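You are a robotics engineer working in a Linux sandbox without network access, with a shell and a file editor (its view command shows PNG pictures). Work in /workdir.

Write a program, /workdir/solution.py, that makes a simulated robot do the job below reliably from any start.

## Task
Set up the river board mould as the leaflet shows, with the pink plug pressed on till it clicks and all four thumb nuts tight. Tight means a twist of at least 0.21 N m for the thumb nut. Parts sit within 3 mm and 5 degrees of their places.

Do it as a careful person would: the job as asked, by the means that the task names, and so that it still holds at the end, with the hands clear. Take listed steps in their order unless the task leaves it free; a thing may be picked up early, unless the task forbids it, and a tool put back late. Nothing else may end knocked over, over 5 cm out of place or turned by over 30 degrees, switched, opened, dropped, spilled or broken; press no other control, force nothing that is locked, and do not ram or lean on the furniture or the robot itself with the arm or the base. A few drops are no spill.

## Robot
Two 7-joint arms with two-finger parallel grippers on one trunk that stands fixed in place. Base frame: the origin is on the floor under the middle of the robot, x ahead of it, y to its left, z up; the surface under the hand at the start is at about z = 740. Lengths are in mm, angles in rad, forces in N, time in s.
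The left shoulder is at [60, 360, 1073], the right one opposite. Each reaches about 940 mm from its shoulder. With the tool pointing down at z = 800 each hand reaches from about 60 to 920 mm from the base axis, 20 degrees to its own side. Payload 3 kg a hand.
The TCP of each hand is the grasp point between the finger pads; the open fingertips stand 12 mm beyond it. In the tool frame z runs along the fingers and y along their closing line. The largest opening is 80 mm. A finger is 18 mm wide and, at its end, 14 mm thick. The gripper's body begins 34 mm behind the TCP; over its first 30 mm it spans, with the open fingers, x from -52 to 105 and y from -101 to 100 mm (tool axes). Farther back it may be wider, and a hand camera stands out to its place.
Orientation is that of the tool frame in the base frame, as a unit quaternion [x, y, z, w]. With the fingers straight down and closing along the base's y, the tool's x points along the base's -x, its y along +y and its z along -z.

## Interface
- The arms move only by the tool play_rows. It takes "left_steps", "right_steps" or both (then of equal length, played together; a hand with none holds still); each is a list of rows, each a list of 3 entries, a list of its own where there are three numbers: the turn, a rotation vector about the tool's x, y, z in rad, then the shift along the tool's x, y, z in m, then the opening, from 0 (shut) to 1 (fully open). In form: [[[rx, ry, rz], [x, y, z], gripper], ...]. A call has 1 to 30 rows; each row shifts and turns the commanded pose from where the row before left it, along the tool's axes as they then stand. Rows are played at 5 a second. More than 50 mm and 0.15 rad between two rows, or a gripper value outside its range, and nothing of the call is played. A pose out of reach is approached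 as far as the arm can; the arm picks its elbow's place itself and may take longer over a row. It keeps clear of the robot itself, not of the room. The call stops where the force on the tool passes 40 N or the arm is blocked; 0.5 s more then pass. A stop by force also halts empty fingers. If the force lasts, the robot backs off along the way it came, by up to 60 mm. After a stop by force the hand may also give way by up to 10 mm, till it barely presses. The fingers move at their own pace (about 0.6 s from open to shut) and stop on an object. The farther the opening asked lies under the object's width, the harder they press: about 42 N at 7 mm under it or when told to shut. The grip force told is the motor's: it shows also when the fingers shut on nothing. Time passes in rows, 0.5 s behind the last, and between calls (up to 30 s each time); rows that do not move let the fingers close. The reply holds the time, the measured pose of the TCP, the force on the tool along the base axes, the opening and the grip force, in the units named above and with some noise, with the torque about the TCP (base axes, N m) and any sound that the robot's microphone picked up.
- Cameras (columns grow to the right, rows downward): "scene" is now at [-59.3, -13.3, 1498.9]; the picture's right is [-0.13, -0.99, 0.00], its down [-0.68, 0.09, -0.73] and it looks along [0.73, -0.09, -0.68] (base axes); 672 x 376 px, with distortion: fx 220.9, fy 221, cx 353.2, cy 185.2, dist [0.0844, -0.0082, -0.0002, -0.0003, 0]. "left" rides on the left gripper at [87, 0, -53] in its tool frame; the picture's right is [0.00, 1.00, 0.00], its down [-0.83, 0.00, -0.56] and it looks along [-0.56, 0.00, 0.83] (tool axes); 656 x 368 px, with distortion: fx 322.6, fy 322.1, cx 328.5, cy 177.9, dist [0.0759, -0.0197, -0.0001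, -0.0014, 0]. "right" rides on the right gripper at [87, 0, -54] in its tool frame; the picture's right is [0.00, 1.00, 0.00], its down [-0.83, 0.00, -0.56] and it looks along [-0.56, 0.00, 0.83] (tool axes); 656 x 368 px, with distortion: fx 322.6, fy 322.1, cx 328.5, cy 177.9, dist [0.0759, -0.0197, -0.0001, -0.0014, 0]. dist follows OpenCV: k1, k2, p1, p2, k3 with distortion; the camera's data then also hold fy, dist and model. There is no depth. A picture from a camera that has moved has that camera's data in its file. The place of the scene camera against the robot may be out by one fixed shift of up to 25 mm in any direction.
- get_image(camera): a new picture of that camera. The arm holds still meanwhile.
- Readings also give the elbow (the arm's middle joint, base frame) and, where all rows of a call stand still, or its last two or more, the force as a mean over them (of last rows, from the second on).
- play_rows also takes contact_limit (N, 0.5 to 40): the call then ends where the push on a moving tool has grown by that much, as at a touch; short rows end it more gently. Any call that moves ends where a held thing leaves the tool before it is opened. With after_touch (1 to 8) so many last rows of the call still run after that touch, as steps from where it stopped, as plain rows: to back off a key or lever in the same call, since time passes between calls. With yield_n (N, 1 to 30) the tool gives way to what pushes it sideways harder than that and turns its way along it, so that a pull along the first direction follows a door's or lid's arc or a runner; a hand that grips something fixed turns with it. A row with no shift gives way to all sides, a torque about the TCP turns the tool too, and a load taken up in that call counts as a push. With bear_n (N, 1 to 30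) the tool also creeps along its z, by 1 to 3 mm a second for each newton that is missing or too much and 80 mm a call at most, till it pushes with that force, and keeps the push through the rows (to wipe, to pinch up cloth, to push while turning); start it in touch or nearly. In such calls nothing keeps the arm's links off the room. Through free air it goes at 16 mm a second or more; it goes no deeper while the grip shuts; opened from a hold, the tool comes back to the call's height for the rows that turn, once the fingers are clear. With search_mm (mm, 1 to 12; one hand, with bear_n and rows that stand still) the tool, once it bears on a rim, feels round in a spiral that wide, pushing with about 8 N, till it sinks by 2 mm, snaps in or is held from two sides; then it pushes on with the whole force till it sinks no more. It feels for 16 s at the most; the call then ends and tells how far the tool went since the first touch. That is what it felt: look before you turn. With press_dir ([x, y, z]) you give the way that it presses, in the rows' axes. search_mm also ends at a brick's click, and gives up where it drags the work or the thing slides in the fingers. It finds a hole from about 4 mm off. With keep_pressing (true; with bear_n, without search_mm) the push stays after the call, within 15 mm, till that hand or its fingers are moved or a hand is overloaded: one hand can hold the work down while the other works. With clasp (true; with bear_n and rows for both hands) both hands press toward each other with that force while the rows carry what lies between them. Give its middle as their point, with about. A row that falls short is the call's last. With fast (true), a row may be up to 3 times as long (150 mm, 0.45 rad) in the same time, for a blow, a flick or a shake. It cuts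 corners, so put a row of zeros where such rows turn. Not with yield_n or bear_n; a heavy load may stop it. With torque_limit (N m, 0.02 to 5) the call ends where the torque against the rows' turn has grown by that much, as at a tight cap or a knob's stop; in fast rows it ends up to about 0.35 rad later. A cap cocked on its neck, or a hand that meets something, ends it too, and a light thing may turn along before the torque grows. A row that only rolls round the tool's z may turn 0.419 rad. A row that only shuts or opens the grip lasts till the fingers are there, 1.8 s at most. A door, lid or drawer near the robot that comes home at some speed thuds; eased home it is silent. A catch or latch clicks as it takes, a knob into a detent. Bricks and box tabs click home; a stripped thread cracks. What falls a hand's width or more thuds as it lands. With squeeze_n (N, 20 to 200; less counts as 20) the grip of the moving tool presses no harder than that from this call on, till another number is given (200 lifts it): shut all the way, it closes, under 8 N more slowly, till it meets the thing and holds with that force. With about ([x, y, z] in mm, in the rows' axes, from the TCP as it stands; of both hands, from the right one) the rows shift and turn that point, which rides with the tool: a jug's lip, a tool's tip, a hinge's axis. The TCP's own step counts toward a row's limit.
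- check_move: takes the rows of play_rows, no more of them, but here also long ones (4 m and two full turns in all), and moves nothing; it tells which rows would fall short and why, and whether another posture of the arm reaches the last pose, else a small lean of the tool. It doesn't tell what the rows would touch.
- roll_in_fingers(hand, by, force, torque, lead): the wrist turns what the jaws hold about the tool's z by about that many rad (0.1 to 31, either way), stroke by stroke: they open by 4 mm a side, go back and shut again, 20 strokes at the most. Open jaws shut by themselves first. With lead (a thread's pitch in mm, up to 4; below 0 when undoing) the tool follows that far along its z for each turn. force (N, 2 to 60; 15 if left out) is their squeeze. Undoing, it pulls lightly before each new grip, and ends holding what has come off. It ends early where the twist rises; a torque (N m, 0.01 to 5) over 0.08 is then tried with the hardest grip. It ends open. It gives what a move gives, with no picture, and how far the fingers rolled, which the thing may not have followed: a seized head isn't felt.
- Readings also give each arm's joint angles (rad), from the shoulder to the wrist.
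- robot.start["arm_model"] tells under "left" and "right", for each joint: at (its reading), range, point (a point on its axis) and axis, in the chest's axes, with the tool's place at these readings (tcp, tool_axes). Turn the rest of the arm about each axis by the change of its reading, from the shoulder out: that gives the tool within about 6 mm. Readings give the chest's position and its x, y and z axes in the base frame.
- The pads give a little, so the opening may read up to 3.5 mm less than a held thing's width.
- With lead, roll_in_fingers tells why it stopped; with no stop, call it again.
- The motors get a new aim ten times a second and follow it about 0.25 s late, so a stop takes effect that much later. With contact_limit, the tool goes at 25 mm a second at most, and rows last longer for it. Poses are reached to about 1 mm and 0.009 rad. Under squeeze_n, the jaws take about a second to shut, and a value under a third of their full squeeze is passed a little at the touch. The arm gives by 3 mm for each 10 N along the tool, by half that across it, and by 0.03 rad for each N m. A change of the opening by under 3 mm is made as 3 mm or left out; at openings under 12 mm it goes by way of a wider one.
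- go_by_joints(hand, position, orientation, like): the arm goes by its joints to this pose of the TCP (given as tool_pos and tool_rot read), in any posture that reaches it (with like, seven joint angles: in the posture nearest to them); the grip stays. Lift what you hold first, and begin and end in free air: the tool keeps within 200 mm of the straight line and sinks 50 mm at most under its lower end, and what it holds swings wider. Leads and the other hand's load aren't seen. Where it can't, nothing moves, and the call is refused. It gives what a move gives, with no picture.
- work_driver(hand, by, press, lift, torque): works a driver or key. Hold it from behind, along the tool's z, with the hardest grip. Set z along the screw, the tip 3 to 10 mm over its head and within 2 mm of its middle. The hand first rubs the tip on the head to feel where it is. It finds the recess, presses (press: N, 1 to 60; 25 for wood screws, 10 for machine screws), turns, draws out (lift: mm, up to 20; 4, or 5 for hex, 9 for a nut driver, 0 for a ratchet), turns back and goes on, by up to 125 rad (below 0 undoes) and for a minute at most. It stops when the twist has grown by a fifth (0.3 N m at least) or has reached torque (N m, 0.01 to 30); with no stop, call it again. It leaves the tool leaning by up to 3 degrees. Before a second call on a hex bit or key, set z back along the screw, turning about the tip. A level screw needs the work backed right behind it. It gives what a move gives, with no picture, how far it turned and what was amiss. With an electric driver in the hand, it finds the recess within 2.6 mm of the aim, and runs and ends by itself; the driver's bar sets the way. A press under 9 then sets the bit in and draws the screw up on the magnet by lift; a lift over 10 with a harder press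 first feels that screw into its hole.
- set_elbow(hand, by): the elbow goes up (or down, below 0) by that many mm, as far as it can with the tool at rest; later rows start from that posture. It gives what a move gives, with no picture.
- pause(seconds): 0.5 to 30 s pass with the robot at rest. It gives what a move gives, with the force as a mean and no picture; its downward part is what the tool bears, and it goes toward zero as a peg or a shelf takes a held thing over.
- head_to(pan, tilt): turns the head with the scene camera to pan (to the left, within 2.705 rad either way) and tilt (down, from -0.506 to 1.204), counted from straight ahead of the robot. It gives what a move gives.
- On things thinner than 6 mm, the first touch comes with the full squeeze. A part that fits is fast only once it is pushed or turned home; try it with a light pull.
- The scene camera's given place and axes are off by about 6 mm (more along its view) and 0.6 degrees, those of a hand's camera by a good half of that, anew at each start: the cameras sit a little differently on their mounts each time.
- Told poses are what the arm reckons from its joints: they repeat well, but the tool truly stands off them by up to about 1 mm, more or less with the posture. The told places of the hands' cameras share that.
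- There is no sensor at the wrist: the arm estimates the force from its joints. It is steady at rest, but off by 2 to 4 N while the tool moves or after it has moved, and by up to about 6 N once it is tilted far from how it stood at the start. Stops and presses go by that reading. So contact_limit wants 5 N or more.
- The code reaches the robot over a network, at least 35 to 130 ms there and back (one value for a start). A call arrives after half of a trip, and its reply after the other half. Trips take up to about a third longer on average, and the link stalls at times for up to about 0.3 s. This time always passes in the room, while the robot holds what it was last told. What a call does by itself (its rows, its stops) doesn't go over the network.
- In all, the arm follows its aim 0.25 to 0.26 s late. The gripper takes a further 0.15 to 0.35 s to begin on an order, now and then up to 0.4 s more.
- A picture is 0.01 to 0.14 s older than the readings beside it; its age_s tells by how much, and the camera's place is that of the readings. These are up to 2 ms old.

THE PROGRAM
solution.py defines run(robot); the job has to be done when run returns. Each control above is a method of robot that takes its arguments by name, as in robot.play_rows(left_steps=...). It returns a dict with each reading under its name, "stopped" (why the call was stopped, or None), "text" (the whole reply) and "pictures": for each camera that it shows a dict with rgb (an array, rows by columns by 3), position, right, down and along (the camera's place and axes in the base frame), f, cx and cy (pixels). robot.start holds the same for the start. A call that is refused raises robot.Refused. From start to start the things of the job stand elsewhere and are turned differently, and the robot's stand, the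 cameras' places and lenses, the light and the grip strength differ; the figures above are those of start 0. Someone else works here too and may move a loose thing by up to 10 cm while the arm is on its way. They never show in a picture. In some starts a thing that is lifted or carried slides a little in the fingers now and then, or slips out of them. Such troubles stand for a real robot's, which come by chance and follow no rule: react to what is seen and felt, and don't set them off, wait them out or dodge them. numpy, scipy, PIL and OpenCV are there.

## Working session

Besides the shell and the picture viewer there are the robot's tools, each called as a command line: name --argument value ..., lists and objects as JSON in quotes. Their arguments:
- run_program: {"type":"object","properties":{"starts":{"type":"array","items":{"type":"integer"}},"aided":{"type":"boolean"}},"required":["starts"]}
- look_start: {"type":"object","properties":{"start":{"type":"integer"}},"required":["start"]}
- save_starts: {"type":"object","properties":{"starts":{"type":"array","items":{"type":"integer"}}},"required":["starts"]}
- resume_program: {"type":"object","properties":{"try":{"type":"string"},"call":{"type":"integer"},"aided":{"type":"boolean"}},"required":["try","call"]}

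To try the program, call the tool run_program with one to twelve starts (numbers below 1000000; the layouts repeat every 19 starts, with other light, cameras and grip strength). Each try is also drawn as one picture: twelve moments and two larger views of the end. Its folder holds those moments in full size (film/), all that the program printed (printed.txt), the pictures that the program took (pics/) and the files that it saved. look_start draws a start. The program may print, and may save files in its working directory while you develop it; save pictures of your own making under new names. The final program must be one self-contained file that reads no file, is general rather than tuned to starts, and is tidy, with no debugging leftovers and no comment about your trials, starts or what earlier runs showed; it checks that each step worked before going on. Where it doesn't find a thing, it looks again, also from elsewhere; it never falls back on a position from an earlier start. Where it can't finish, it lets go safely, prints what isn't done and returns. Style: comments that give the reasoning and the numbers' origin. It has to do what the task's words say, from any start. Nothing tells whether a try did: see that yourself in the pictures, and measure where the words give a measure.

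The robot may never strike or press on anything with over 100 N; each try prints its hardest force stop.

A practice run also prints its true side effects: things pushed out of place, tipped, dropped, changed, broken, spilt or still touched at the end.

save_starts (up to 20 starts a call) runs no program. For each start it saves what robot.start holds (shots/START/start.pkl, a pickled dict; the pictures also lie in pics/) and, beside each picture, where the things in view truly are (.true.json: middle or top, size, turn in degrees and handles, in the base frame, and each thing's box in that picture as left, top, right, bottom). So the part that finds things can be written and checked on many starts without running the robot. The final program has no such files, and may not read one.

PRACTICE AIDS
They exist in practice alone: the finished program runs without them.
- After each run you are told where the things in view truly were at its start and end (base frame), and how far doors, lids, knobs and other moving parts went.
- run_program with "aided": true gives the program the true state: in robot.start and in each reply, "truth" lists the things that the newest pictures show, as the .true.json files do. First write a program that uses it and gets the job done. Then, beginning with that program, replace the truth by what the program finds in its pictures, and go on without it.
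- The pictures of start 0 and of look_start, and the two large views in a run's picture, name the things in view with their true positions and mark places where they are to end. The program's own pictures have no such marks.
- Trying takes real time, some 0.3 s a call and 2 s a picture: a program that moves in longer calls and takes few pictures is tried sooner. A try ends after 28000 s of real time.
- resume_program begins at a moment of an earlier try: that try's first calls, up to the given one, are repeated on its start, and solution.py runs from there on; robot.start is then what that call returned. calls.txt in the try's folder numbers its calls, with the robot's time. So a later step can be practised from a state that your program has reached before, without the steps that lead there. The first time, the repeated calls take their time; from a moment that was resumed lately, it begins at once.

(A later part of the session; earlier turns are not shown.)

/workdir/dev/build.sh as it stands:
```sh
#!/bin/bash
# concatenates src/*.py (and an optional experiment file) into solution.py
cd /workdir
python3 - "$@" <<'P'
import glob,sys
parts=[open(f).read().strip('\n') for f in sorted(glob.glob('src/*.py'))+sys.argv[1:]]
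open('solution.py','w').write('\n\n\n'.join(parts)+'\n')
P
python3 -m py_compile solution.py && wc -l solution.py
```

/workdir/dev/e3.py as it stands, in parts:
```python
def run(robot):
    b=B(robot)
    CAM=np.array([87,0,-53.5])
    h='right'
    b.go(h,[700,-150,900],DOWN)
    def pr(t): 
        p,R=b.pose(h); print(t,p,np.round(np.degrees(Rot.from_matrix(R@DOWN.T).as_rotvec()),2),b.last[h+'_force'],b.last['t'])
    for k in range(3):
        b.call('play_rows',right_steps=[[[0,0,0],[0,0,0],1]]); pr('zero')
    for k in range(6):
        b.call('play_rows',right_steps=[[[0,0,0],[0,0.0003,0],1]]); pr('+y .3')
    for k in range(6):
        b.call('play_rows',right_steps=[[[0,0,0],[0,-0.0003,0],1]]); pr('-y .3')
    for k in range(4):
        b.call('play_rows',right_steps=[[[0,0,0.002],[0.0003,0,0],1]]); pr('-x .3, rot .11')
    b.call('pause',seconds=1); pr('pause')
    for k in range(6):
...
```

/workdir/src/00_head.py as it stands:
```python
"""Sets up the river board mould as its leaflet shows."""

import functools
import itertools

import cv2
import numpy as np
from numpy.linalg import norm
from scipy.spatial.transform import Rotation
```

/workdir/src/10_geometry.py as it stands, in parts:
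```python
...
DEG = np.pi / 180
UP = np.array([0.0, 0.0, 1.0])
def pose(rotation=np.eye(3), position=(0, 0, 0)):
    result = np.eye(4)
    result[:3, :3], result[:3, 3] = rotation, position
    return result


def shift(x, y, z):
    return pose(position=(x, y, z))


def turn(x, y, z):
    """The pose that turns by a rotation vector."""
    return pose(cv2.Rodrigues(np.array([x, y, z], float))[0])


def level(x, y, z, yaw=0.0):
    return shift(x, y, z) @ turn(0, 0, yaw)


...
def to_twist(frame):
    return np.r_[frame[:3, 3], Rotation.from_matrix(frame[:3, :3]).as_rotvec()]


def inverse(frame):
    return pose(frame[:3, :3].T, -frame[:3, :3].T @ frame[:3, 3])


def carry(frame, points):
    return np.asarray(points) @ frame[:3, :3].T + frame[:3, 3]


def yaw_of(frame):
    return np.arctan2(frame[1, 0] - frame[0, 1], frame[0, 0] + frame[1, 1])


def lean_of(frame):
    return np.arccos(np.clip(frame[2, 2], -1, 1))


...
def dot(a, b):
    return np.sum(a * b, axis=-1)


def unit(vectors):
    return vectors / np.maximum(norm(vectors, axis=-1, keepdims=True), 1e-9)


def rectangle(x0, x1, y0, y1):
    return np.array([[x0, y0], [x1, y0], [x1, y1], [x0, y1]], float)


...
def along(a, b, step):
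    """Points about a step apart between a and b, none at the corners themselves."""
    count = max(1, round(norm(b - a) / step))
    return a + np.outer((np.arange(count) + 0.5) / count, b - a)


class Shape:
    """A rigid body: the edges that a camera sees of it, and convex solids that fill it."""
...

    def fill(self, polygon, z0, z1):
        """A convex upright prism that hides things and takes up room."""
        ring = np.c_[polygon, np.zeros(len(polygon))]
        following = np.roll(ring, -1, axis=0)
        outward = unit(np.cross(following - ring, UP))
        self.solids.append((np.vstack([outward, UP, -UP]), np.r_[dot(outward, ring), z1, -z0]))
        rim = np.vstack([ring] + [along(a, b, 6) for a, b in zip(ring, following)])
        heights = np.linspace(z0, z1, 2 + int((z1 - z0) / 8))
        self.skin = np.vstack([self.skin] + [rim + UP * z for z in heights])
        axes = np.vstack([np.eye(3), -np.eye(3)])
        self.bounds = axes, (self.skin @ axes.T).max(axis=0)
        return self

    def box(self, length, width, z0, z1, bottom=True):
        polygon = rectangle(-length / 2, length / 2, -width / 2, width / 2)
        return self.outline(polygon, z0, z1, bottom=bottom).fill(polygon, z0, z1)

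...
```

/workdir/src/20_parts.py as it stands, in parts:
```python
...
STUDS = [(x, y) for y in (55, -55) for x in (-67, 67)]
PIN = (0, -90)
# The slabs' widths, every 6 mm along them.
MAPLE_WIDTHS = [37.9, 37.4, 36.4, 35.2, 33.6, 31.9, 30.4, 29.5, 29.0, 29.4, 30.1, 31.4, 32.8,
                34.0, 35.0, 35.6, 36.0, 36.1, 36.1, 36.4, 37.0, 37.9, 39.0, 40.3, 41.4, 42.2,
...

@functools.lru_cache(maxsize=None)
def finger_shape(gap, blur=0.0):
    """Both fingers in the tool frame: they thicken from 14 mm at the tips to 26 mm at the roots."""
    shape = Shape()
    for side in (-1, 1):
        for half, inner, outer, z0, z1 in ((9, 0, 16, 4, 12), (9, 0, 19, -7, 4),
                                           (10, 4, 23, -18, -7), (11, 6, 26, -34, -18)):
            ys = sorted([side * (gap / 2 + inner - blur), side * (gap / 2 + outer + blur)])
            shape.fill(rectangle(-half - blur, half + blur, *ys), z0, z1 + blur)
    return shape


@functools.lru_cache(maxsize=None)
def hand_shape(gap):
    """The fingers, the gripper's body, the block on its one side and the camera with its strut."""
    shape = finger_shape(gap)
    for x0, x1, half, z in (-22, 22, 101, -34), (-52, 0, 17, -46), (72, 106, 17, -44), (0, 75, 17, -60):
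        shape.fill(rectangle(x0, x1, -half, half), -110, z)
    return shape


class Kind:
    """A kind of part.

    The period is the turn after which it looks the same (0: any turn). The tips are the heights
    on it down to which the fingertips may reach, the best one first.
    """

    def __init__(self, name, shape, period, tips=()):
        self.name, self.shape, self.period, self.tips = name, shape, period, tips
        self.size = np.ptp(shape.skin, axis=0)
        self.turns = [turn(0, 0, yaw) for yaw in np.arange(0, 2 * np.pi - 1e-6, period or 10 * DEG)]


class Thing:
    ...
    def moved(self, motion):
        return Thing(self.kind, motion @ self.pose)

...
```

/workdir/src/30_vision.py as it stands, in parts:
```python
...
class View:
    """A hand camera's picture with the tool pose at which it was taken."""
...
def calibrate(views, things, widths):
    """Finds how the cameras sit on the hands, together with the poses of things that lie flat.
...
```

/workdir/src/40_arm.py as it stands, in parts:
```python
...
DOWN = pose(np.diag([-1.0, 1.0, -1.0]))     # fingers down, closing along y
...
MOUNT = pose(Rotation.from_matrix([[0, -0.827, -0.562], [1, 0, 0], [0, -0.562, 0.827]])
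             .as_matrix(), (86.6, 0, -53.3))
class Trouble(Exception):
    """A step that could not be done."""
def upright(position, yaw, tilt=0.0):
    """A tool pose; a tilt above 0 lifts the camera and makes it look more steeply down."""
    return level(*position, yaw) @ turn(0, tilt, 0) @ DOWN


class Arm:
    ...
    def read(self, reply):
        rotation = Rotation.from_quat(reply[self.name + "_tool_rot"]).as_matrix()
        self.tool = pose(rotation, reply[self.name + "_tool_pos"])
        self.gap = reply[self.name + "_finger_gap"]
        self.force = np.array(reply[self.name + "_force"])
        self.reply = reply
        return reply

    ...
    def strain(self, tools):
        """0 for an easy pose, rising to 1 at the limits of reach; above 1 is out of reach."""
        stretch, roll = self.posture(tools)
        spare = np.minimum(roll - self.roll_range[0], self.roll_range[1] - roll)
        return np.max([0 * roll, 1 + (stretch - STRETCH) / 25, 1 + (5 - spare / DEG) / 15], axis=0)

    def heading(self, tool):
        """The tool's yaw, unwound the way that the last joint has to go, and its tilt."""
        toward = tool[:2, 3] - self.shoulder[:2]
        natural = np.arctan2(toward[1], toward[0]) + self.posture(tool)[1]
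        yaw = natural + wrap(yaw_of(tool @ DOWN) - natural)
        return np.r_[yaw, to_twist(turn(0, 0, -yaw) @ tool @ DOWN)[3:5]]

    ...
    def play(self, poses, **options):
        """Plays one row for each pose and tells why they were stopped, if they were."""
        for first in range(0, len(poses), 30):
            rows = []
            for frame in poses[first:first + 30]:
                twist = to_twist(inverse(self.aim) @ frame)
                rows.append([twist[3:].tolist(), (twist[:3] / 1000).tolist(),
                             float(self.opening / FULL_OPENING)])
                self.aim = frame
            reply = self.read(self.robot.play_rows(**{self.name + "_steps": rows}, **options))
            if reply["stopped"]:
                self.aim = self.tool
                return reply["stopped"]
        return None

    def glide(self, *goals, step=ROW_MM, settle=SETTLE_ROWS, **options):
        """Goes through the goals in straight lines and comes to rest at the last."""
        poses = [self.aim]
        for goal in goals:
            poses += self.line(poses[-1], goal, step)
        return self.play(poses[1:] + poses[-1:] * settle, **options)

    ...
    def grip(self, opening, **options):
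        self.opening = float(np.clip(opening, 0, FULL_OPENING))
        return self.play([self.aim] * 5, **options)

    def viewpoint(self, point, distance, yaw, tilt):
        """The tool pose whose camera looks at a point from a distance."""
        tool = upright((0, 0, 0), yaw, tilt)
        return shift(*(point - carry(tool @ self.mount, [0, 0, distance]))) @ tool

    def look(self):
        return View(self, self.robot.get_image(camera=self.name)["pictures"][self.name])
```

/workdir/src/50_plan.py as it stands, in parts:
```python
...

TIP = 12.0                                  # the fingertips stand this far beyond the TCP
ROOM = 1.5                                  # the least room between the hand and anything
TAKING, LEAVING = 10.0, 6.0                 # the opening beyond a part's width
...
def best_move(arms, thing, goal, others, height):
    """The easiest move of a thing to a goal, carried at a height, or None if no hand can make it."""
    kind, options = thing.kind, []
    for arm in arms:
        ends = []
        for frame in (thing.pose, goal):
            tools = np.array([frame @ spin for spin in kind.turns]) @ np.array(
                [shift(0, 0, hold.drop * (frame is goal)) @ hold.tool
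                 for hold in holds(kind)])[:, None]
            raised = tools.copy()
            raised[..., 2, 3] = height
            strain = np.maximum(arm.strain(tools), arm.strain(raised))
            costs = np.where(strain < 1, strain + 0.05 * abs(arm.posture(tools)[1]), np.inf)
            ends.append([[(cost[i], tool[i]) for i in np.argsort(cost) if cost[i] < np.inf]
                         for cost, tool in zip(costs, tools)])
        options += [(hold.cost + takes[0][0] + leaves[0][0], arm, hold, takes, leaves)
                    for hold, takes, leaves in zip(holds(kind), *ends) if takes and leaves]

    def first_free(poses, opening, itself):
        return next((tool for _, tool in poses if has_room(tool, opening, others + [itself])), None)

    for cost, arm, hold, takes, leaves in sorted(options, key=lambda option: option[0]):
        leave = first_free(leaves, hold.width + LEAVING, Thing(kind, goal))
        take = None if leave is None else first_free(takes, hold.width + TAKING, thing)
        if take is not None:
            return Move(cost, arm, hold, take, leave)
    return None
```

```bash
cd /workdir; python3 - <<'E'
p='/workdir/src/10_geometry.py'; s=open(p).read()
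a=s.index('    def fill(self'); b=s.index('    def box(self')
s=s[:a]+'''    def fill(self, polygon, z0, z1, upper=None):
        """A convex solid that hides things and takes up room; it tapers to an upper polygon."""
        low, high = (np.c_[ring, np.full(len(ring), z)] for ring, z in
                     ((polygon, z0), (polygon if upper is None else upper, z1)))
        outward = unit(np.cross(np.roll(low, -1, axis=0) - low, high - low))
        self.solids.append((np.vstack([outward, UP, -UP]), np.r_[dot(outward, low), z1, -z0]))
        for ring in np.linspace(low, high, 2 + int((z1 - z0) / 6)):
            rim = [along(a, b, 6) for a, b in zip(ring, np.roll(ring, -1, axis=0))]
            self.skin = np.vstack([self.skin, ring, *rim])
        axes = np.vstack([np.eye(3), -np.eye(3)])
        self.bounds = axes, (self.skin @ axes.T).max(axis=0)
        return self

'''+s[b:]
open(p,'w').write(s)
p='/workdir/src/20_parts.py'; s=open(p).read()
a=s.index('@functools.lru_cache(maxsize=None)\ndef finger_shape'); b=s.index('class Kind')
s=s[:a]+'''def finger_shape(gap, blur=0.0):
    """Both fingers in the tool frame: they thicken from 14 mm at the tips to 26 mm at the roots."""
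    shape = Shape()
    for side in (-1, 1):
        root, tip = (rectangle(-half - blur, half + blur,
                               *sorted(side * (gap / 2 + y) for y in (-blur, thickness + blur)))
                     for half, thickness in ((10.5, 28), (9, 14.5)))
        shape.fill(root, -34, TIP + blur, tip)
    return shape


@functools.lru_cache(maxsize=None)
def hand_shape(gap):
    """The fingers, the gripper's body, the block on its one side and the camera with its strut."""
    shape = finger_shape(gap)
    for x0, x1, half, z in ((-21, 21, 101, -34), (-52, 0, 17, -46), (72, 106, 17, -44),
                            (0, 75, 17, -60)):
        shape.fill(rectangle(x0, x1, -half, half), -85, z)
    return shape


'''+s[b:]
s=s.replace("PIN = (0, -90)\n","PIN = (0, -90)\nTIP = 12.0                                  # the fingertips stand this far beyond the TCP\n")
open(p,'w').write(s)
p='/workdir/src/50_plan.py'; s=open(p).read()
s=s.replace("TIP = 12.0                                  # the fingertips stand this far beyond the TCP\n","")
open(p,'w').write(s)
E
python3 dev/t3.py 15 6 8 4 0 | grep -E "START|slab|NONE|long"
```

```text
START 15 [ 741. -147.  752.    0.    0.    0.]
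walnut slab  [ 20. 249.] [-34.9   0. ] left 2.01 hold [-1. -1. 19.] take [  0.   0. -15.] 623.0 leave [-90.   0. -15.] 708.0 0.1
maple slab   [  20. -249.] [34.1  0. ] right 0.22 hold [ 0.  3. 19.] take [180.   0.   0.] 621.0 leave [90.  0.  0.] 666.0 0.1
long wall    [  45. -186.] [67.  0.] right 0.41 hold [ 0.  0. 35.] take [-0.  0.  0.] 644.0 leave [90.  0.  0.] 693.0 0.3
long wall    [ 45. 186.] [-67.   0.] right 1.88 hold [40. -0. 35.] take [-0. -0. -5.] 695.0 leave [90. -0. -5.] 549.0 0.3
START 6 [ 732. -133.  752.    0.    0.   -2.]
walnut slab  [ 20. 249.] [-34.9   0. ] left 1.42 hold [-1. -1. 19.] take [ -2.  -0. -10.] 631.0 leave [-92.   0. -10.] 701.0 0.0
maple slab   [  20. -249.] [34.1  0. ] right 0.22 hold [ 0.  3. 19.] take [178.   0.   0.] 603.0 leave [88.  0.  0.] 660.0 0.0
long wall    [  45. -186.] [67.  0.] right 0.18 hold [ 0.  0. 35.] take [-2.  0.  0.] 629.0 leave [88.  0.  0.] 687.0 0.1
long wall    [ 45. 186.] [-67.   0.] left 1.34 hold [ 0.  0. 35.] take [-182.    0.    0.] 703.0 leave [-92.   0.   0.] 694.0 0.1
START 8 [ 728. -125.  752.    0.    0.    1.]
walnut slab  [ 20. 249.] [-34.9   0. ] left 1.07 hold [-1. -1. 19.] take [  1.   0. -15.] 600.0 leave [-89.  -0. -15.] 684.0 0.0
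maple slab   [  20. -249.] [34.1  0. ] right 0.22 hold [ 0.  3. 19.] take [181.   0.   0.] 612.0 leave [91.  0.  0.] 660.0 0.0
long wall    [  45. -186.] [67.  0.] right 0.17 hold [ 0.  0. 35.] take [1. 0. 0.] 635.0 leave [91.  0.  0.] 687.0 0.1
long wall    [ 45. 186.] [-67.   0.] left 0.42 hold [ 0.  0. 35.] take [-179.    0.    0.] 686.0 leave [-89.   0.   0.] 688.0 0.2
START 4 [ 730. -166.  752.    0.    0.    2.]
walnut slab  [ 20. 249.] [-34.9   0. ] right 1.45 hold [-1. -1. 19.] take [182.   0.  15.] 691.0 leave [92.  0. 15.] 596.0 0.1
maple slab   [  20. -249.] [34.1  0. ] right 0.23 hold [ 0.  3. 19.] take [182.   0.   0.] 620.0 leave [92.  0.  0.] 650.0 0.0
long wall    [  45. -186.] [67.  0.] right 0.07 hold [ 0.  0. 35.] take [2. 0. 0.] 638.0 leave [92.  0.  0.] 677.0 0.1
long wall    [ 45. 186.] [-67.   0.] right 1.05 hold [25. -0. 35.] take [ 2. -0. -5.] 684.0 leave [92.  0. -5.] 538.0 0.1
START 0 [ 707. -113.  752.    0.    0.    2.]
walnut slab  [ 20. 249.] [-34.9   0. ] left 0.29 hold [ 0. -1. 19.] take [2. 0. 0.] 615.0 leave [-88.   0.   0.] 690.0 0.0
maple slab   [  20. -249.] [34.1  0. ] right 0.22 hold [ 0.  3. 19.] take [182.   0.   0.] 595.0 leave [92.  0.  0.] 644.0 0.0
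long wall    [  45. -186.] [67.  0.] right 0.07 hold [ 0.  0. 35.] take [2. 0. 0.] 618.0 leave [92.  0.  0.] 671.0 0.1
long wall    [ 45. 186.] [-67.   0.] left 0.18 hold [ 0.  0. 35.] take [-178.    0.    0.] 659.0 leave [-88.   0.   0.] 665.0 0.1
```

```bash
cd /workdir; sed -i 's/np.where(strain < 1, strain + 0.05/np.where(strain < 1, 1.5 * strain + 0.05/' src/50_plan.py
cat > src/70_job.py <<'E'
# ---------------------------------------------------------------- the job

QUARTER = np.pi / 2
SLAB_EDGE = 55.2            # the leaflet draws it at 56; this leaves the walls room to go down
# The leaflet's steps: the part, its places in the mould's frame, and the height at which it
# first meets the pin, stud or groove that guides it.
STEPS = [
    (PLUG, [level(*PIN, PLATE)], PLATE + 10),
    (WALNUT, [level(max(WALNUT_WIDTHS) / 2 - SLAB_EDGE, 0, PLATE, -QUARTER)], PLATE),
    (MAPLE, [level(SLAB_EDGE - max(MAPLE_WIDTHS) / 2, 0, PLATE, -QUARTER)], PLATE),
    (LONG_WALL, [level(-67, 0, PLATE, -QUARTER), level(67, 0, PLATE, QUARTER)], STUD_TOP),
    (END_WALL, [level(0, y, PLATE) for y in (116, -116)], WALL_TOP),
    (BLOCK, [level(0, y, PLATE + 20) for y in (55, -55)], WALL_TOP),
    (BAR, [level(0, y, WALL_TOP) for y in (55, -55)], STUD_TOP),
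    (WASHER, [level(x, y, BAR_TOP) for x, y in STUDS], STUD_TOP),
    (NUT, [level(x, y, BAR_TOP + 3) for x, y in STUDS], STUD_TOP),
]
CARRY = 135.0               # the TCP over the mat: a held wall then clears the studs by 15 mm


def lying(kind, mm, degrees):
    """The spread of a thing that lies flat at a known height."""
    return [mm, mm, 0.6, 0.05 * DEG, 0.05 * DEG, degrees * DEG if kind.period else 1e-6]


class Job:
    def __init__(self, robot):
        self.robot = robot
        self.arms = [Arm(robot, name) for name in ("right", "left")]
        self.mould = []     # the base, then the parts that are in their places
        self.loose = []     # the parts that still lie about
        self.fixed = []     # what else the hands have to keep off

    @property
    def frame(self):
        return self.mould[0].pose

    def around(self, thing=None):
        return [other for other in self.mould + self.loose + self.fixed if other is not thing]

    def raised(self, tool):
        return shift(0, 0, self.frame[2, 3] + CARRY - tool[2, 3]) @ tool

    def make_way(self, arm):
        for other in self.arms:
            if other is not arm and not np.allclose(other.aim, other.home, atol=2):
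                other.move(other.home)

    def take(self, thing, move):
        arm, grasp = move.arm, inverse(thing.pose) @ move.take
        self.make_way(arm)
        arm.opening = move.hold.width + TAKING
        for near in (False, True):
            tool = thing.pose @ grasp
            arm.move(shift(0, 0, 28) @ tool if near else self.raised(tool))
            fit = Fit([thing], [arm.look()], self.around(), lying(thing.kind, 1.5 if near else 4, 1))
            if fit.support < 0.4:
                raise Trouble(f"the {thing.kind.name} is not where it was")
            thing.pose = fit.pose
        if arm.glide(thing.pose @ grasp, step=4, contact_limit=10):
            raise Trouble(f"the fingers met something beside the {thing.kind.name}")
        arm.grip(0)
        if not -4.5 < arm.gap - move.hold.width < 2:
            raise Trouble(f"the fingers missed the {thing.kind.name}")
        held = inverse(arm.tool) @ thing.pose
        arm.move(self.raised(arm.aim), step=20)
        return self.in_hand(arm, thing, held, arm.look())

    def in_hand(self, arm, thing, held, view):
        thing.pose = arm.tool @ held
        spread = [1.5, 0.5, 1.5, 0.5 * DEG, 2 * DEG, 0.5 * DEG if thing.kind.period else 1e-6]
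        fit = Fit([thing], [view], [], spread, arm.tool)
        thing.pose = fit.pose
        return inverse(arm.tool) @ fit.pose

    def find_mould(self, views, near):
        fit = Fit(self.mould, views, self.around(), [1.5, 1.5, 0.7, 0.1 * DEG, 0.1 * DEG, 0.5 * DEG],
                  near)
        return fit

    def place(self, thing, move, held, place, entry):
        arm, kind = move.arm, thing.kind
        goal = self.frame @ place
        seat = move.leave @ inverse(move.hold.tool)         # the goal, turned as the hand has it
        local = inverse(self.frame) @ pose(seat[:3, :3], goal[:3, 3])
        rise = entry - place[2, 3]
        arm.move(self.raised(self.frame @ local @ inverse(held)))
        view = arm.look()
        held = self.in_hand(arm, thing, held, view)
        fit = self.find_mould([view], goal)
        arm.move(shift(0, 0, rise + 6) @ fit.pose @ local @ inverse(held))
        view = arm.look()
        held = self.in_hand(arm, thing, held, view)
        fit = self.find_mould([view], goal)
        tool = fit.pose @ local @ inverse(held)
        arm.move(shift(0, 0, rise + 3) @ tool)
        stopped = arm.glide(shift(0, 0, rise - 4) @ tool, step=1.5, settle=0, contact_limit=8)
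        note("entry", stopped, inverse(tool) @ arm.tool)
        if not stopped:
            stopped = arm.glide(shift(0, 0, -2) @ tool, step=3, settle=2, contact_limit=8)
        note("seat", stopped, inverse(tool) @ arm.tool)
        return tool, held

    def leave(self, thing, move, held):
        arm = move.arm
        thing.pose = arm.tool @ held
        arm.grip(move.hold.width + LEAVING)
        arm.move(shift(0, 0, 20) @ arm.aim, self.raised(arm.aim), step=15)

    def check(self, arm, thing, place):
        view = arm.look()
        goal = self.frame @ place
        mould = self.find_mould([view], goal)
        thing.pose = mould.pose @ place
        seen = [other.moved(mould.motion) for other in self.mould]
        fit = Fit([thing], [view], seen, [1.5, 1.5, 1, 0.3 * DEG, 0.3 * DEG, DEG if thing.kind.period else 1e-6])
        thing.pose = inverse(mould.motion) @ fit.pose
        note("check", fit.support, inverse(goal) @ thing.pose)
        self.loose.remove(thing)
        self.mould.append(thing)

    def choose(self, kind, places):
        parts = [thing for thing in self.loose if thing.kind is kind]
        moves = [[best_move(self.arms, thing, self.frame @ place, self.around(thing),
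                            self.frame[2, 3] + CARRY) for place in places] for thing in parts]
        costs = np.array([[move.cost if move else 10 for move in row] for row in moves])
        i, j = min(zip(*linear_sum_assignment(costs)), key=lambda pair: costs[pair])
        return parts[i], j, moves[i][j]
E
sed -i 's/^from scipy.spatial.transform import Rotation/from scipy.optimize import linear_sum_assignment\nfrom scipy.spatial.transform import Rotation/' src/00_head.py
cat > dev/log.py <<'E'
# ---- development logging
import pickle, re, time, sys
LOG=open('log.txt','w'); REC={'views':[],'fits':[]}; STATE={'n':0}
np.set_printoptions(precision=2,suppress=True,linewidth=220)
D6=lambda T:to_twist(T)/[1,1,1,DEG,DEG,DEG]
def note(*a):
    print('#',*[D6(x) if isinstance(x,np.ndarray) and x.shape==(4,4) else (round(x,2) if isinstance(x,float) else x) for x in a],file=LOG,flush=True)
class Logged:
    def __init__(s,r): s.r=r; s.start=r.start; s.Refused=r.Refused
    def __getattr__(s,name):
        f=getattr(s.r,name)
        def call(**k):
            STATE['n']+=1
            try: r=f(**k)
            except Exception as e:
                print(STATE['n'],name,'REFUSED',e,file=LOG,flush=True); raise
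            STATE['last']=r
            if name=='get_image':
                print(STATE['n'],'image',k['camera'],file=LOG,flush=True); return r
            h='left' if 'left_steps' in k or k.get('hand')=='left' else 'right' if 'right_steps' in k or k.get('hand')=='right' else STATE.get('h','right')
            STATE['h']=h
            o={a:(len(b) if a.endswith('steps') else np.round(b,2).tolist() if isinstance(b,(list,float)) else b) for a,b in k.items()}
            extra=[l for l in r['text'].split('\n') if not re.match(r'(t|left_.*?|right_.*?|chest .*?|head .*?|truth):',l) and l.strip()]
            print(STATE['n'],name[:4],str(o).replace("'",'').replace('_steps',''),'t',r.get('t'),np.array(r[h+'_tool_pos']),'F',np.array(r[h+'_force']),'gap',r[h+'_finger_gap'],r[h+'_grip_force'],r['stopped'] or '',' | '.join(extra)[:400] if (r['stopped'] or name!='play_rows' or len(k)>1 or 'sound' in r['text'] or 'hear' in r['text']) else '',file=LOG,flush=True)
            return r
        return call
_vi=View.__init__
def _view(s,arm,p):
    _vi(s,arm,p); s.id=STATE['n']
    REC['views'].append(dict(id=s.id,arm=arm.name,tool=s.tool,gap=arm.gap,meta={k:v for k,v in p.items() if k!='rgb'},truth=STATE['last'].get('truth')))
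View.__init__=_view
_fi=Fit.__init__
def _fit(s,group,views,others,spread,frame=None):
    t=time.time(); _fi(s,group,views,others,spread,frame)
    if STATE.get('quiet'): return
    pk=lambda L:[(x.kind.name,x.pose) for x in L]
    REC['fits'].append(dict(group=pk(group),others=pk([o for o in others if o not in group]),views=[(v.id,v.arm.mount,v.nudge) for v in views],spread=spread,frame=frame,motion=s.motion,by=sys._getframe(1).f_code.co_name))
    k=np.array([1,1,1,DEG,DEG,DEG])
    print('  fit',len(REC['fits'])-1,sys._getframe(1).f_code.co_name,group[0].kind.name,len(group),'sup %.2f n %d'%(s.support,s.count),s.twist/k,'+-',s.doubt/k,'%.1fs'%(time.time()-t),file=LOG,flush=True)
Fit.__init__=_fit
def dump(): pickle.dump(REC,open('rec.pkl','wb'))
E
cat > dev/x1.py <<'E'
KIT=[(BASE,0,0,0,0),(PLUG,130,-70,0,0),(MAPLE,20,-249.3,0,0),(WALNUT,20,248.7,0,0)]
for s in(-1,1):
    KIT+=[(LONG_WALL,45,186*s,0,np.pi*(s>0)),(END_WALL,115,315*s,0,0),(BLOCK,-35,315*s,0,0),(BAR,90,370*s,8,0),(WASHER,55,428*s,8,0),(WASHER,120,428*s,8,0),(NUT,-38,372*s,0,0),(NUT,-15,431*s,0,0)]
FENCE=Kind('fence',Shape().fill(rectangle(0,20,-500,500),0,200),0)
def devsurvey(job):
    robot=job.robot
    t=[t for t in robot.start['truth'] if t['name']=='mould base'][0]
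    B=level(*t['centre'][:2],752,(t['yaw']+90)*DEG); views=[]
    for a,L in zip(job.arms,([(0,0,400,0,10),(45,-300,300,0,10),(45,-330,300,90,10),(30,-170,300,170,25),(0,-40,260,90,-15),(0,0,260,-70,20)],
               [(45,300,300,0,10),(45,330,300,-90,10),(30,170,300,-170,25),(0,120,260,-30,-15),(0,100,260,-110,5)])):
        job.make_way(a)
        for x,y,d,yaw,tilt in L:
            T=a.viewpoint(carry(B,[x,y,20]),d,yaw*DEG+yaw_of(B),tilt*DEG)
            note('view',a.name,x,y,float(a.strain(T)))
            if a.strain(T)<1: a.move(T); views.append(a.look())
    base=Thing(BASE,B); STATE['quiet']=1
    calibrate(views,[base],(5,4,2,1.5))
    things=[base]+[Thing(k[0],base.pose@level(*k[1:])) for k in KIT[1:]]
    calibrate(views,things,(2,2,1.5,1.2,1)); STATE['quiet']=0
    note('base',inverse(B)@base.pose,*[inverse(MOUNT)@a.mount for a in job.arms])
    job.mould=[base]; job.loose=things[1:]
    job.fixed=[Thing(STICK,pose(B[:3,:3],t.pose[:3,3])@shift(0,0,-8)) for t in things if t.kind is WASHER]+[Thing(FENCE,B@shift(210,0,0)@turn(0,15*DEG,0))]
def run(robot):
    job=Job(Logged(robot))
    try:
        devsurvey(job)
        for kind,places,entry in STEPS:
            places=list(places)
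            while places:
                thing,j,move=job.choose(kind,places); place=places.pop(j); arm=move.arm
                note('====',kind.name,place[:2,3],arm.name,move.hold.tool[:3,3],arm.heading(move.leave)/DEG)
                held=job.take(thing,move)
                if kind is NUT: place=shift(0,0,9)@place
                if kind is WASHER: place=shift(0,0,move.hold.drop+2)@place
                tool,held=job.place(thing,move,held,place,entry)
                if kind is PLUG:
                    d=(arm.tool[:3,:3].T@-UP).tolist()
                    arm.play([arm.aim]*10,bear_n=30,press_dir=d); note('pressed',inverse(tool)@arm.tool); arm.aim=arm.tool
                if kind is NUT and lean_of(arm.tool@DOWN)<3*DEG:
                    for _ in range(6):
                        r=arm.read(job.robot.roll_in_fingers(hand=arm.name,by=31,lead=1.0,torque=0.3)); arm.aim=arm.tool
                        note('rolled',inverse(tool)@arm.tool,{k:v for k,v in r.items() if not k.startswith(('left_','right_','chest','truth','pict','text'))})
                        if r['stopped']: break
                job.leave(thing,move,held)
                if kind is NUT: place=shift(0,0,-9)@place
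                if kind is WASHER: place=shift(0,0,-move.hold.drop-2)@place
                job.check(arm,thing,place)
    except Trouble as e: print('TROUBLE',e); note('TROUBLE',e)
    finally: dump()
E
dev/build.sh dev/log.py dev/x1.py
```

```text
967 solution.py
```

run_program --starts '[0]' --aided true

```text
start 0: the program ran to its end; ended at 173 s after 88 calls; force stops 0; side effects: none; picture: runs/008_start0/film.png
truly, at the start (base frame, mm): mould base middle [707.0, -113.0, 792.0], turned -88.0 degrees; long wall middle [745.0, 75.0, 770.0], turned -178.0 degrees; end wall middle [810.0, 206.0, 770.0], turned -88.0 degrees; walnut slab middle [718.0, 136.0, 762.0], turned 2.0 degrees; press block middle [660.0, 201.0, 760.0], turned -88.0 degrees; clamp bar middle [783.0, 260.0, 765.0], turned -88.0 degrees; long wall middle [759.0, -297.0, 770.0], turned 2.0 degrees; end wall middle [834.0, -423.0, 770.0], turned -88.0 degrees; maple slab middle [736.0, -361.0, 762.0], turned -178.0 degrees; press block middle [684.0, -429.0, 760.0], turned -88.0 degrees; clamp bar middle [811.0, -479.0, 765.0], turned -88.0 degrees; thick washer middle [746.0, 317.0, 761.0], turned -88.0 degrees; thick washer middle [811.0, 319.0, 761.0], turned -88.0 degrees; thick washer middle [778.0, -538.0, 761.0], turned -88.0 degrees; thick washer middle [843.0, -536.0, 761.0], turned -88.0 degrees; thumb nut middle [655.0, 258.0, 760.0], turned 2.0 degrees
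truly, at the end (base frame, mm): mould base middle [707.0, -113.0, 792.0], turned -88.0 degrees; long wall middle [745.0, 75.0, 770.0], turned -178.0 degrees; end wall middle [810.0, 206.0, 770.0], turned -88.0 degrees; walnut slab middle [672.0, -114.0, 782.0], turned -88.0 degrees; press block middle [660.0, 201.0, 760.0], turned -88.0 degrees; clamp bar middle [783.0, 260.0, 765.0], turned -88.0 degrees; long wall middle [759.0, -297.0, 770.0], turned 2.0 degrees; end wall middle [834.0, -423.0, 770.0], turned -88.0 degrees; maple slab middle [737.0, -363.0, 762.0], turned -178.0 degrees; press block middle [684.0, -429.0, 760.0], turned -88.0 degrees; clamp bar middle [811.0, -479.0, 765.0], turned -88.0 degrees; thick washer middle [778.0, -538.0, 761.0], turned -88.0 degrees; thumb nut middle [655.0, 258.0, 760.0], turned 2.0 degrees; thumb nut middle [676.0, 317.0, 760.0], turned 2.0 degrees; thumb nut middle [683.0, -486.0, 760.0], turned 2.0 degrees; thumb nut middle [708.0, -544.0, 760.0], turned 2.0 degrees
TROUBLE the right hand did not get where it should: stopped in row 7 (right hand): the held thing left the tool; the commanded pose is now the measured one
```

```bash
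cd /workdir; cut -c1-420 runs/008_start0/log.txt | tail -n +30
```

```text
# view left 0 120 0.0
21 play {left: 24} t 47.1 [614.6  53.5 913. ] F [ 0.3 -1.  -0.5] gap 80.0 0.1  
22 image left
# view left 0 100 -0.0
23 play {left: 16} t 51.1 [717.   29.6 938.5] F [ 0.  -0.8 -1.3] gap 80.0 0.1  
24 image left
# base [ 0.15  0.48  1.01 -0.   -0.    0.06] [ 1.95  0.26 -0.59 -0.17 -0.29  0.25] [ 1.71  1.9  -1.41 -0.02  0.26  0.37]
# ==== plug [  0. -90.] right [-0.32  0.   31.82] [ 12.06  -0.   -10.  ]
25 play {left: 19} t 61.5 [ 439.9  450.1 1032.6] F [ 0.7  0.2 -1. ] gap 80.0 0.0  
26 play {right: 17} t 65.5 [ 839.2 -178.1  888.1] F [-0.2  0.9 -1.1] gap 28.5 0.0  
27 image right
  fit 0 take plug 1 sup 0.95 n 85 [-1.29  0.08 -0.13  0.   -0.   -0.  ] +- [0.4  0.12 0.54 0.05 0.05 0.  ] 0.0s
28 play {right: 6} t 67.6 [ 838.5 -177.7  812.9] F [-0.7  0.3  0.7] gap 28.5 0.0  
29 image right
  fit 1 take plug 1 sup 0.86 n 84 [ 0.65  0.21 -0.25 -0.   -0.    0.  ] +- [0.59 0.13 0.37 0.05 0.05 0.  ] 0.0s
30 play {right: 12, contact_limit: 10} t 70.8 [ 839.1 -177.   784.4] F [ 0.8 -0.8  0.8] gap 28.5 0.0  right joints allow a turn about the tool's z of: [2.269, -4.014]
31 play {right: 5} t 72.7 [ 839.1 -177.   784.3] F [ 0.4 -0.3  0.6] gap 15.1 41.7  
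32 play {right: 10} t 75.3 [ 839.1 -177.5  888.1] F [ 0.2  0.  -0.1] gap 15.1 41.6  
33 image right
  fit 2 in_hand plug 1 sup 0.62 n 32 [-0.73  0.93 -0.98 -0.43  0.27  0.  ] +- [1.07 0.33 0.78 0.46 1.32 0.  ] 0.0s
34 play {right: 8} t 77.7 [ 710.9 -202.1  888.8] F [-0.6 -0.6 -1.1] gap 15.1 42.2  
35 paus {seconds: 0.5} t 78.9 [ 710.8 -202.1  888.8] F [-0.5 -0.5 -1. ] gap 15.1 41.5  
36 play {right: 5} t 80.5 [ 709.7 -203.1  887.6] F [-0.1 -0.4  0.3] gap 15.1 41.8  
37 image right
  fit 3 in_hand plug 1 sup 0.66 n 31 [-0.07  0.51 -0.63 -0.22  1.12  0.  ] +- [1.06 0.29 0.76 0.45 1.35 0.  ] 0.0s
  fit 4 find_mould mould base 1 sup 0.98 n 297 [-0.77 -0.3   0.06  0.07  0.06  0.08] +- [0.06 0.06 0.17 0.04 0.07 0.04] 0.1s
38 play {right: 6} t 82.6 [ 708.6 -203.9  818.2] F [0.2 0.  0.2] gap 16.9 42.1  
39 paus {seconds: 0.5} t 83.8 [ 708.6 -203.9  818.2] F [0.2 0.  0.4] gap 16.9 42.2  
40 play {right: 5} t 85.4 [ 710.1 -204.1  818.4] F [-0.6  0.5 -0.2] gap 16.9 42.1  
41 image right
  fit 5 in_hand plug 1 sup 0.91 n 33 [ 0.2  -0.54  0.02  0.26  0.46 -0.  ] +- [0.95 0.22 0.72 0.43 1.28 0.  ] 0.0s
  fit 6 find_mould mould base 1 sup 0.88 n 197 [-0.76 -0.08  0.74 -0.04 -0.01  0.04] +- [0.04 0.05 0.15 0.03 0.08 0.04] 0.1s
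42 play {right: 5} t 87.3 [ 710.4 -203.1  816.3] F [ 0.1 -0.2 -0.4] gap 16.9 42.2  
43 play {right: 5, contact_limit: 8} t 89.0 [ 709.7 -202.8  811.4] F [-0.5  1.1  0.7] gap 16.9 41.7  right joints allow a turn about the tool's z of: [2.793, -4.189]
# entry None [-1.85 -0.16 -7.96  0.03  0.4  -0.  ]
44 play {right: 5, contact_limit: 8} t 90.6 [ 709.5 -203.   805.3] F [0.8 0.3 0.2] gap 16.9 41.8 stopped in row 5 (right hand): the force on the tool changed by as much as was asked; the commanded pose now lies on the row's line, as far along as the tool got right joints allow a turn about the tool's z of: [2.793, -4.189] | stopped in row 5 (right hand): the force on the tool changed by as much as was asked; the comm
# seat stopped in row 5 (right hand): the force on the tool changed by as much as was asked; the commanded pose now lies on the row's line, as far along as the tool got [-0.35 -0.21 -2.04  0.18  0.2  -0.02]
45 play {right: 10, bear_n: 30, press_dir: [0.2, 0.01, 0.98]} t 93.2 [ 710.4 -202.7  803.8] F [-11.2  -3.5  30. ] gap 16.9 42.4  right joints allow a turn about the tool's z of: [2.793, -4.189] | heard: snap
# pressed [-0.97 -0.26 -0.38 -0.05 -0.31  0.12]
46 play {right: 5} t 96.3 [ 710.4 -202.7  803.8] F [ 2.   0.  -0.1] gap 24.0 0.1  
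47 play {right: 11} t 99.2 [ 710.9 -202.3  872.7] F [-0.4  0.5 -0.9] gap 24.0 0.0  
48 paus {seconds: 0.5} t 100.3 [ 710.9 -202.3  872.7] F [-0.4  0.5 -0.9] gap 24.0 0.1  
49 play {right: 6} t 102.1 [ 710.  -202.5  888.1] F [ 0.3 -0.2  0.3] gap 24.0 0.1  
50 image right
  fit 7 find_mould mould base 1 sup 0.93 n 324 [-0.74 -0.24  0.35  0.03  0.05  0.02] +- [0.06 0.06 0.17 0.04 0.07 0.03] 0.1s
  fit 8 check plug 1 sup 0.93 n 84 [ 0.54 -0.05 -0.96 -0.05 -0.07  0.  ] +- [0.52 0.22 0.62 0.25 0.28 0.  ] 0.0s
# check 0.93 [ 0.54 -0.05 -0.96 -0.05 -0.07  0.  ]
# ==== walnut slab [-34.8   0. ] left [ 0.   -0.92 19.  ] [-87.94   0.    -0.  ]
51 play {right: 14} t 106.1 [ 439.9 -450.3 1033.1] F [-0.1  0.1 -0.4] gap 24.0 0.1  
52 play {left: 16} t 109.9 [717.6 136.5 887. ] F [-1.4 -1.3  0.7] gap 49.0 0.1  
53 paus {seconds: 0.5} t 111.0 [717.6 136.5 887. ] F [-1.4 -1.4  0.7] gap 49.0 0.0  
54 play {left: 5} t 112.7 [718.5 136.6 888.2] F [-1.4  0.5 -1.5] gap 49.0 0.1  
55 image left
  fit 9 take walnut slab 1 sup 0.99 n 120 [ 0.32  0.47  0.6  -0.   -0.   -0.06] +- [0.57 0.07 0.45 0.05 0.05 0.08] 0.1s
56 play {left: 7} t 115.0 [719.1 137.4 800.9] F [-1.  -2.3  1.2] gap 49.0 0.2  
57 paus {seconds: 0.5} t 116.2 [719.1 137.4 800.9] F [-1.  -2.3  1.2] gap 49.0 0.0  
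58 play {left: 5} t 117.8 [718.8 136.2 800. ] F [-2.4 -3.4  1.2] gap 49.0 0.1  
59 image left
  fit 10 take walnut slab 1 sup 0.94 n 108 [-0.53 -0.64  0.21  0.   -0.01 -0.13] +- [0.59 0.04 0.16 0.05 0.05 0.04] 0.0s
60 play {left: 11, contact_limit: 10} t 120.9 [717.9 136.4 771.8] F [-0.8 -1.6  0.8] gap 49.0 0.1  left joints allow a turn about the tool's z of: [4.538, -2.094]
61 play {left: 5} t 122.9 [718.  136.6 771.7] F [-1.5 -1.5  0.2] gap 39.9 42.6  
62 play {left: 10} t 125.6 [717.5 136.1 887.4] F [-2.4 -2.7 -2. ] gap 39.9 42.1  
63 image left
  fit 11 in_hand walnut slab 1 sup 0.92 n 56 [-0.1   0.42 -0.14 -0.    0.05  1.  ] +- [0.42 0.1  0.31 0.47 0.3  0.1 ] 0.0s
64 play {left: 16} t 129.6 [ 670.2 -113.2  887.1] F [-0.4 -1.2 -2.6] gap 39.9 42.5  
65 paus {seconds: 0.5} t 130.7 [ 670.2 -113.2  886.7] F [ 0.4 -1.5 -4.1] gap 39.9 41.6  
66 play {left: 5} t 132.4 [ 671.9 -114.6  888.7] F [-3.7 -1.7 -2.3] gap 39.9 41.9  
67 paus {seconds: 0.5} t 133.5 [ 671.9 -114.6  888.6] F [-3.7 -1.6 -2.3] gap 39.9 42.0  
68 play {left: 5} t 135.1 [ 671.8 -113.4  888.1] F [-3.1 -3.7 -1.9] gap 39.9 42.0  
69 image left
  fit 12 in_hand walnut slab 1 sup 0.88 n 55 [ 0.12 -0.06  0.19 -0.01  0.21  0.1 ] +- [0.42 0.1  0.33 0.47 0.32 0.11] 0.0s
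  fit 13 find_mould mould base 2 sup 0.96 n 194 [-0.33  0.96  0.11  0.   -0.02 -0.08] +- [0.08 0.16 0.33 0.09 0.08 0.07] 0.1s
70 play {left: 7} t 137.4 [ 672.1 -113.1  796.3] F [ 1.4 -2.3 -1.3] gap 39.9 41.7  
71 image left
  fit 14 in_hand walnut slab 1 sup 0.90 n 57 [-0.05 -0.05  0.12  0.    0.1   0.04] +- [0.42 0.09 0.31 0.48 0.31 0.1 ] 0.0s
  fit 15 find_mould mould base 2 sup 0.96 n 107 [-0.29  1.09  0.53  0.06 -0.   -0.03] +- [0.12 0.06 0.1  0.06 0.07 0.06] 0.1s
72 play {left: 5} t 139.3 [ 672.1 -113.2  794. ] F [-0.6 -3.1 -0.6] gap 39.9 41.8  
73 play {left: 5, contact_limit: 8} t 141.2 [ 673.2 -113.1  791.9] F [-1.9  0.4  0. ] gap 39.9 42.0 stopped in row 5 (left hand): the force on the tool changed by as much as was asked; the commanded pose now lies on the row's line, as far along as the tool got left joints allow a turn about the tool's z of: [3.142, -2.967] | stopped in row 5 (left hand): the force on the tool changed by as much as was asked; the comm
# entry stopped in row 5 (left hand): the force on the tool changed by as much as was asked; the commanded pose now lies on the row's line, as far along as the tool got [ 0.38  0.62 -0.85  0.04  0.27  0.37]
# seat stopped in row 5 (left hand): the force on the tool changed by as much as was asked; the commanded pose now lies on the row's line, as far along as the tool got [ 0.38  0.62 -0.85  0.04  0.27  0.37]
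74 play {left: 5} t 143.3 [ 672.4 -113.   791.6] F [ 1.1 -0.1  0.3] gap 44.9 0.0  
75 play {left: 12} t 146.3 [ 672.3 -112.8  888. ] F [-1.3 -1.3 -3.2] gap 44.9 0.0  
76 image left
  fit 16 find_mould mould base 2 sup 0.95 n 444 [-0.32  1.    0.44  0.09 -0.08 -0.1 ] +- [0.06 0.04 0.1  0.05 0.04 0.04] 0.2s
  fit 17 check walnut slab 1 sup 0.94 n 122 [-1.24  0.01  1.51 -0.02  0.08  0.09] +- [0.48 0.1  0.37 0.29 0.25 0.06] 0.0s
# check 0.94 [-1.24  0.01  1.51 -0.02  0.08  0.09]
# ==== maple slab [34.  0.] right [ 0.  3. 19.] [92.06 -0.    0.  ]
77 play {left: 20} t 151.5 [ 436.1  448.9 1030.9] F [ 1.2 -2.2  1. ] gap 44.9 0.0  
78 paus {seconds: 0.5} t 152.7 [ 436.2  448.9 1030.9] F [ 1.2 -2.2  0.9] gap 44.9 0.0  
79 play {left: 5} t 154.3 [ 440.1  450.9 1032.9] F [ 0.2 -1.8 -3. ] gap 44.9 0.1  
80 play {right: 29} t 160.8 [ 735.8 -357.3  888.2] F [ 0.  -0.6  1.1] gap 46.0 0.1  
81 paus {seconds: 0.5} t 161.9 [ 735.8 -357.3  888.2] F [ 0.  -0.7  1. ] gap 46.0 0.1  
82 play {right: 5} t 163.6 [ 736.7 -358.8  888. ] F [ 0.3  0.5 -0.7] gap 46.0 0.0  
83 image right
  fit 18 take maple slab 1 sup 0.96 n 130 [ 0.17 -0.04  0.07  0.    0.   -0.1 ] +- [0.38 0.04 0.3  0.05 0.05 0.05] 0.1s
84 play {right: 7} t 165.8 [ 736.2 -359.   799.3] F [ 1.   0.3 -0.2] gap 46.0 0.0  
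85 image right
  fit 19 take maple slab 1 sup 1.00 n 108 [ 0.03 -0.39  0.23  0.   -0.    0.02] +- [0.23 0.03 0.09 0.05 0.05 0.04] 0.0s
86 play {right: 11, contact_limit: 10} t 168.8 [ 736.7 -359.   771.5] F [-0.4  0.7  0.2] gap 46.0 0.1  right joints allow a turn about the tool's z of: [5.76, -0.873]
87 play {right: 5} t 170.7 [ 736.7 -359.2  771.5] F [-0.5  1.   0.2] gap 36.4 41.8  
88 play {right: 10} t 172.6 [ 736.2 -360.1  886.6] F [0.3 0.9 0.5] gap 0.0 32.8 stopped in row 7 (right hand): the held thing left the tool; the commanded pose is now the measured one right joints allow a turn about the tool's z of: [5.76, -0.873] | stopped in row 7 (right hand): the held thing left the tool; the commanded pose is now the measured one
# TROUBLE the right hand did not get where it should: stopped in row 7 (right hand): the held thing left the tool; the commanded pose is now the measured one
```

```bash
cd /workdir; cat > dev/x2.py <<'E'
def run(robot):
    job=Job(Logged(robot))
    rng=np.random.default_rng(1)
    for a,L in zip(job.arms,([(790,-200,10,0),(650,-90,90,0),(780,-90,20,-10)],[(650,-90,-90,0),(650,-180,-40,-15),(720,0,0,0)])):
        job.make_way(a)
        for x,y,yaw,tilt in L:
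            T=upright((x,y,900),yaw*DEG,tilt*DEG)
            err=lambda G:np.r_[a.tool[:3,3]-G[:3,3],D6(pose(a.tool[:3,:3]@G[:3,:3].T))[3:]]
            far=shift(-60,100*a.side,60)@T
            a.glide(far); a.glide(shift(0,0,60)@T); note(a.name,'top  ',err(shift(0,0,60)@T))
            a.glide(T); note('plain',err(T),a.force)
            # dither
            P=[]
            for k in range(12):
                r=2.5*(1-k/12); s=(-1)**(k//2) if 1 else 0
                P.append(shift(r*np.cos(k*np.pi/2),r*np.sin(k*np.pi/2),0)@T)
            a.play(P+[T]*4); note('dith ',err(T),a.force)
            a.glide(far); a.glide(shift(0,0,60)@T,T)
            bias=np.zeros(3); G=T
            for k in range(9):
                e=err(G); note('servo',k,e,bias)
                bias[:2]-=e[:2]; G=shift(0,0,-1)@G
                a.play([shift(*bias)@G]*4)
            G=shift(0,0,-6)@G; a.glide(shift(*bias)@G,step=1.5); note('after',err(G))
E
dev/build.sh dev/log.py dev/x2.py
```

```text
942 solution.py
```

run_program --starts '[0]' --aided true

```text
start 0: the program ran to its end; ended at 193 s after 98 calls; force stops 0; side effects: none; picture: runs/009_start0/film.png
truly, at the start (base frame, mm): mould base middle [707.0, -113.0, 792.0], turned -88.0 degrees; long wall middle [745.0, 75.0, 770.0], turned -178.0 degrees; end wall middle [810.0, 206.0, 770.0], turned -88.0 degrees; walnut slab middle [718.0, 136.0, 762.0], turned 2.0 degrees; press block middle [660.0, 201.0, 760.0], turned -88.0 degrees; clamp bar middle [783.0, 260.0, 765.0], turned -88.0 degrees; long wall middle [759.0, -297.0, 770.0], turned 2.0 degrees; end wall middle [834.0, -423.0, 770.0], turned -88.0 degrees; maple slab middle [736.0, -361.0, 762.0], turned -178.0 degrees; press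 block middle [684.0, -429.0, 760.0], turned -88.0 degrees; clamp bar middle [811.0, -479.0, 765.0], turned -88.0 degrees; thick washer middle [746.0, 317.0, 761.0], turned -88.0 degrees; thick washer middle [811.0, 319.0, 761.0], turned -88.0 degrees; thick washer middle [778.0, -538.0, 761.0], turned -88.0 degrees; thick washer middle [843.0, -536.0, 761.0], turned -88.0 degrees; thumb nut middle [655.0, 258.0, 760.0], turned 2.0 degrees
truly, at the end (base frame, mm): mould base middle [707.0, -113.0, 792.0], turned -88.0 degrees; long wall middle [745.0, 75.0, 770.0], turned -178.0 degrees; end wall middle [810.0, 206.0, 770.0], turned -88.0 degrees; walnut slab middle [718.0, 136.0, 762.0], turned 2.0 degrees; press block middle [660.0, 201.0, 760.0], turned -88.0 degrees; clamp bar middle [783.0, 260.0, 765.0], turned -88.0 degrees; long wall middle [759.0, -297.0, 770.0], turned 2.0 degrees; end wall middle [834.0, -423.0, 770.0], turned -88.0 degrees; maple slab middle [736.0, -361.0, 762.0], turned -178.0 degrees; press block middle [684.0, -429.0, 760.0], turned -88.0 degrees; clamp bar middle [811.0, -479.0, 765.0], turned -88.0 degrees; thick washer middle [746.0, 317.0, 761.0], turned -88.0 degrees; thick washer middle [811.0, 319.0, 761.0], turned -88.0 degrees; thick washer middle [778.0, -538.0, 761.0], turned -88.0 degrees; thick washer middle [843.0, -536.0, 761.0], turned -88.0 degrees; thumb nut middle [655.0, 258.0, 760.0], turned 2.0 degrees
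```

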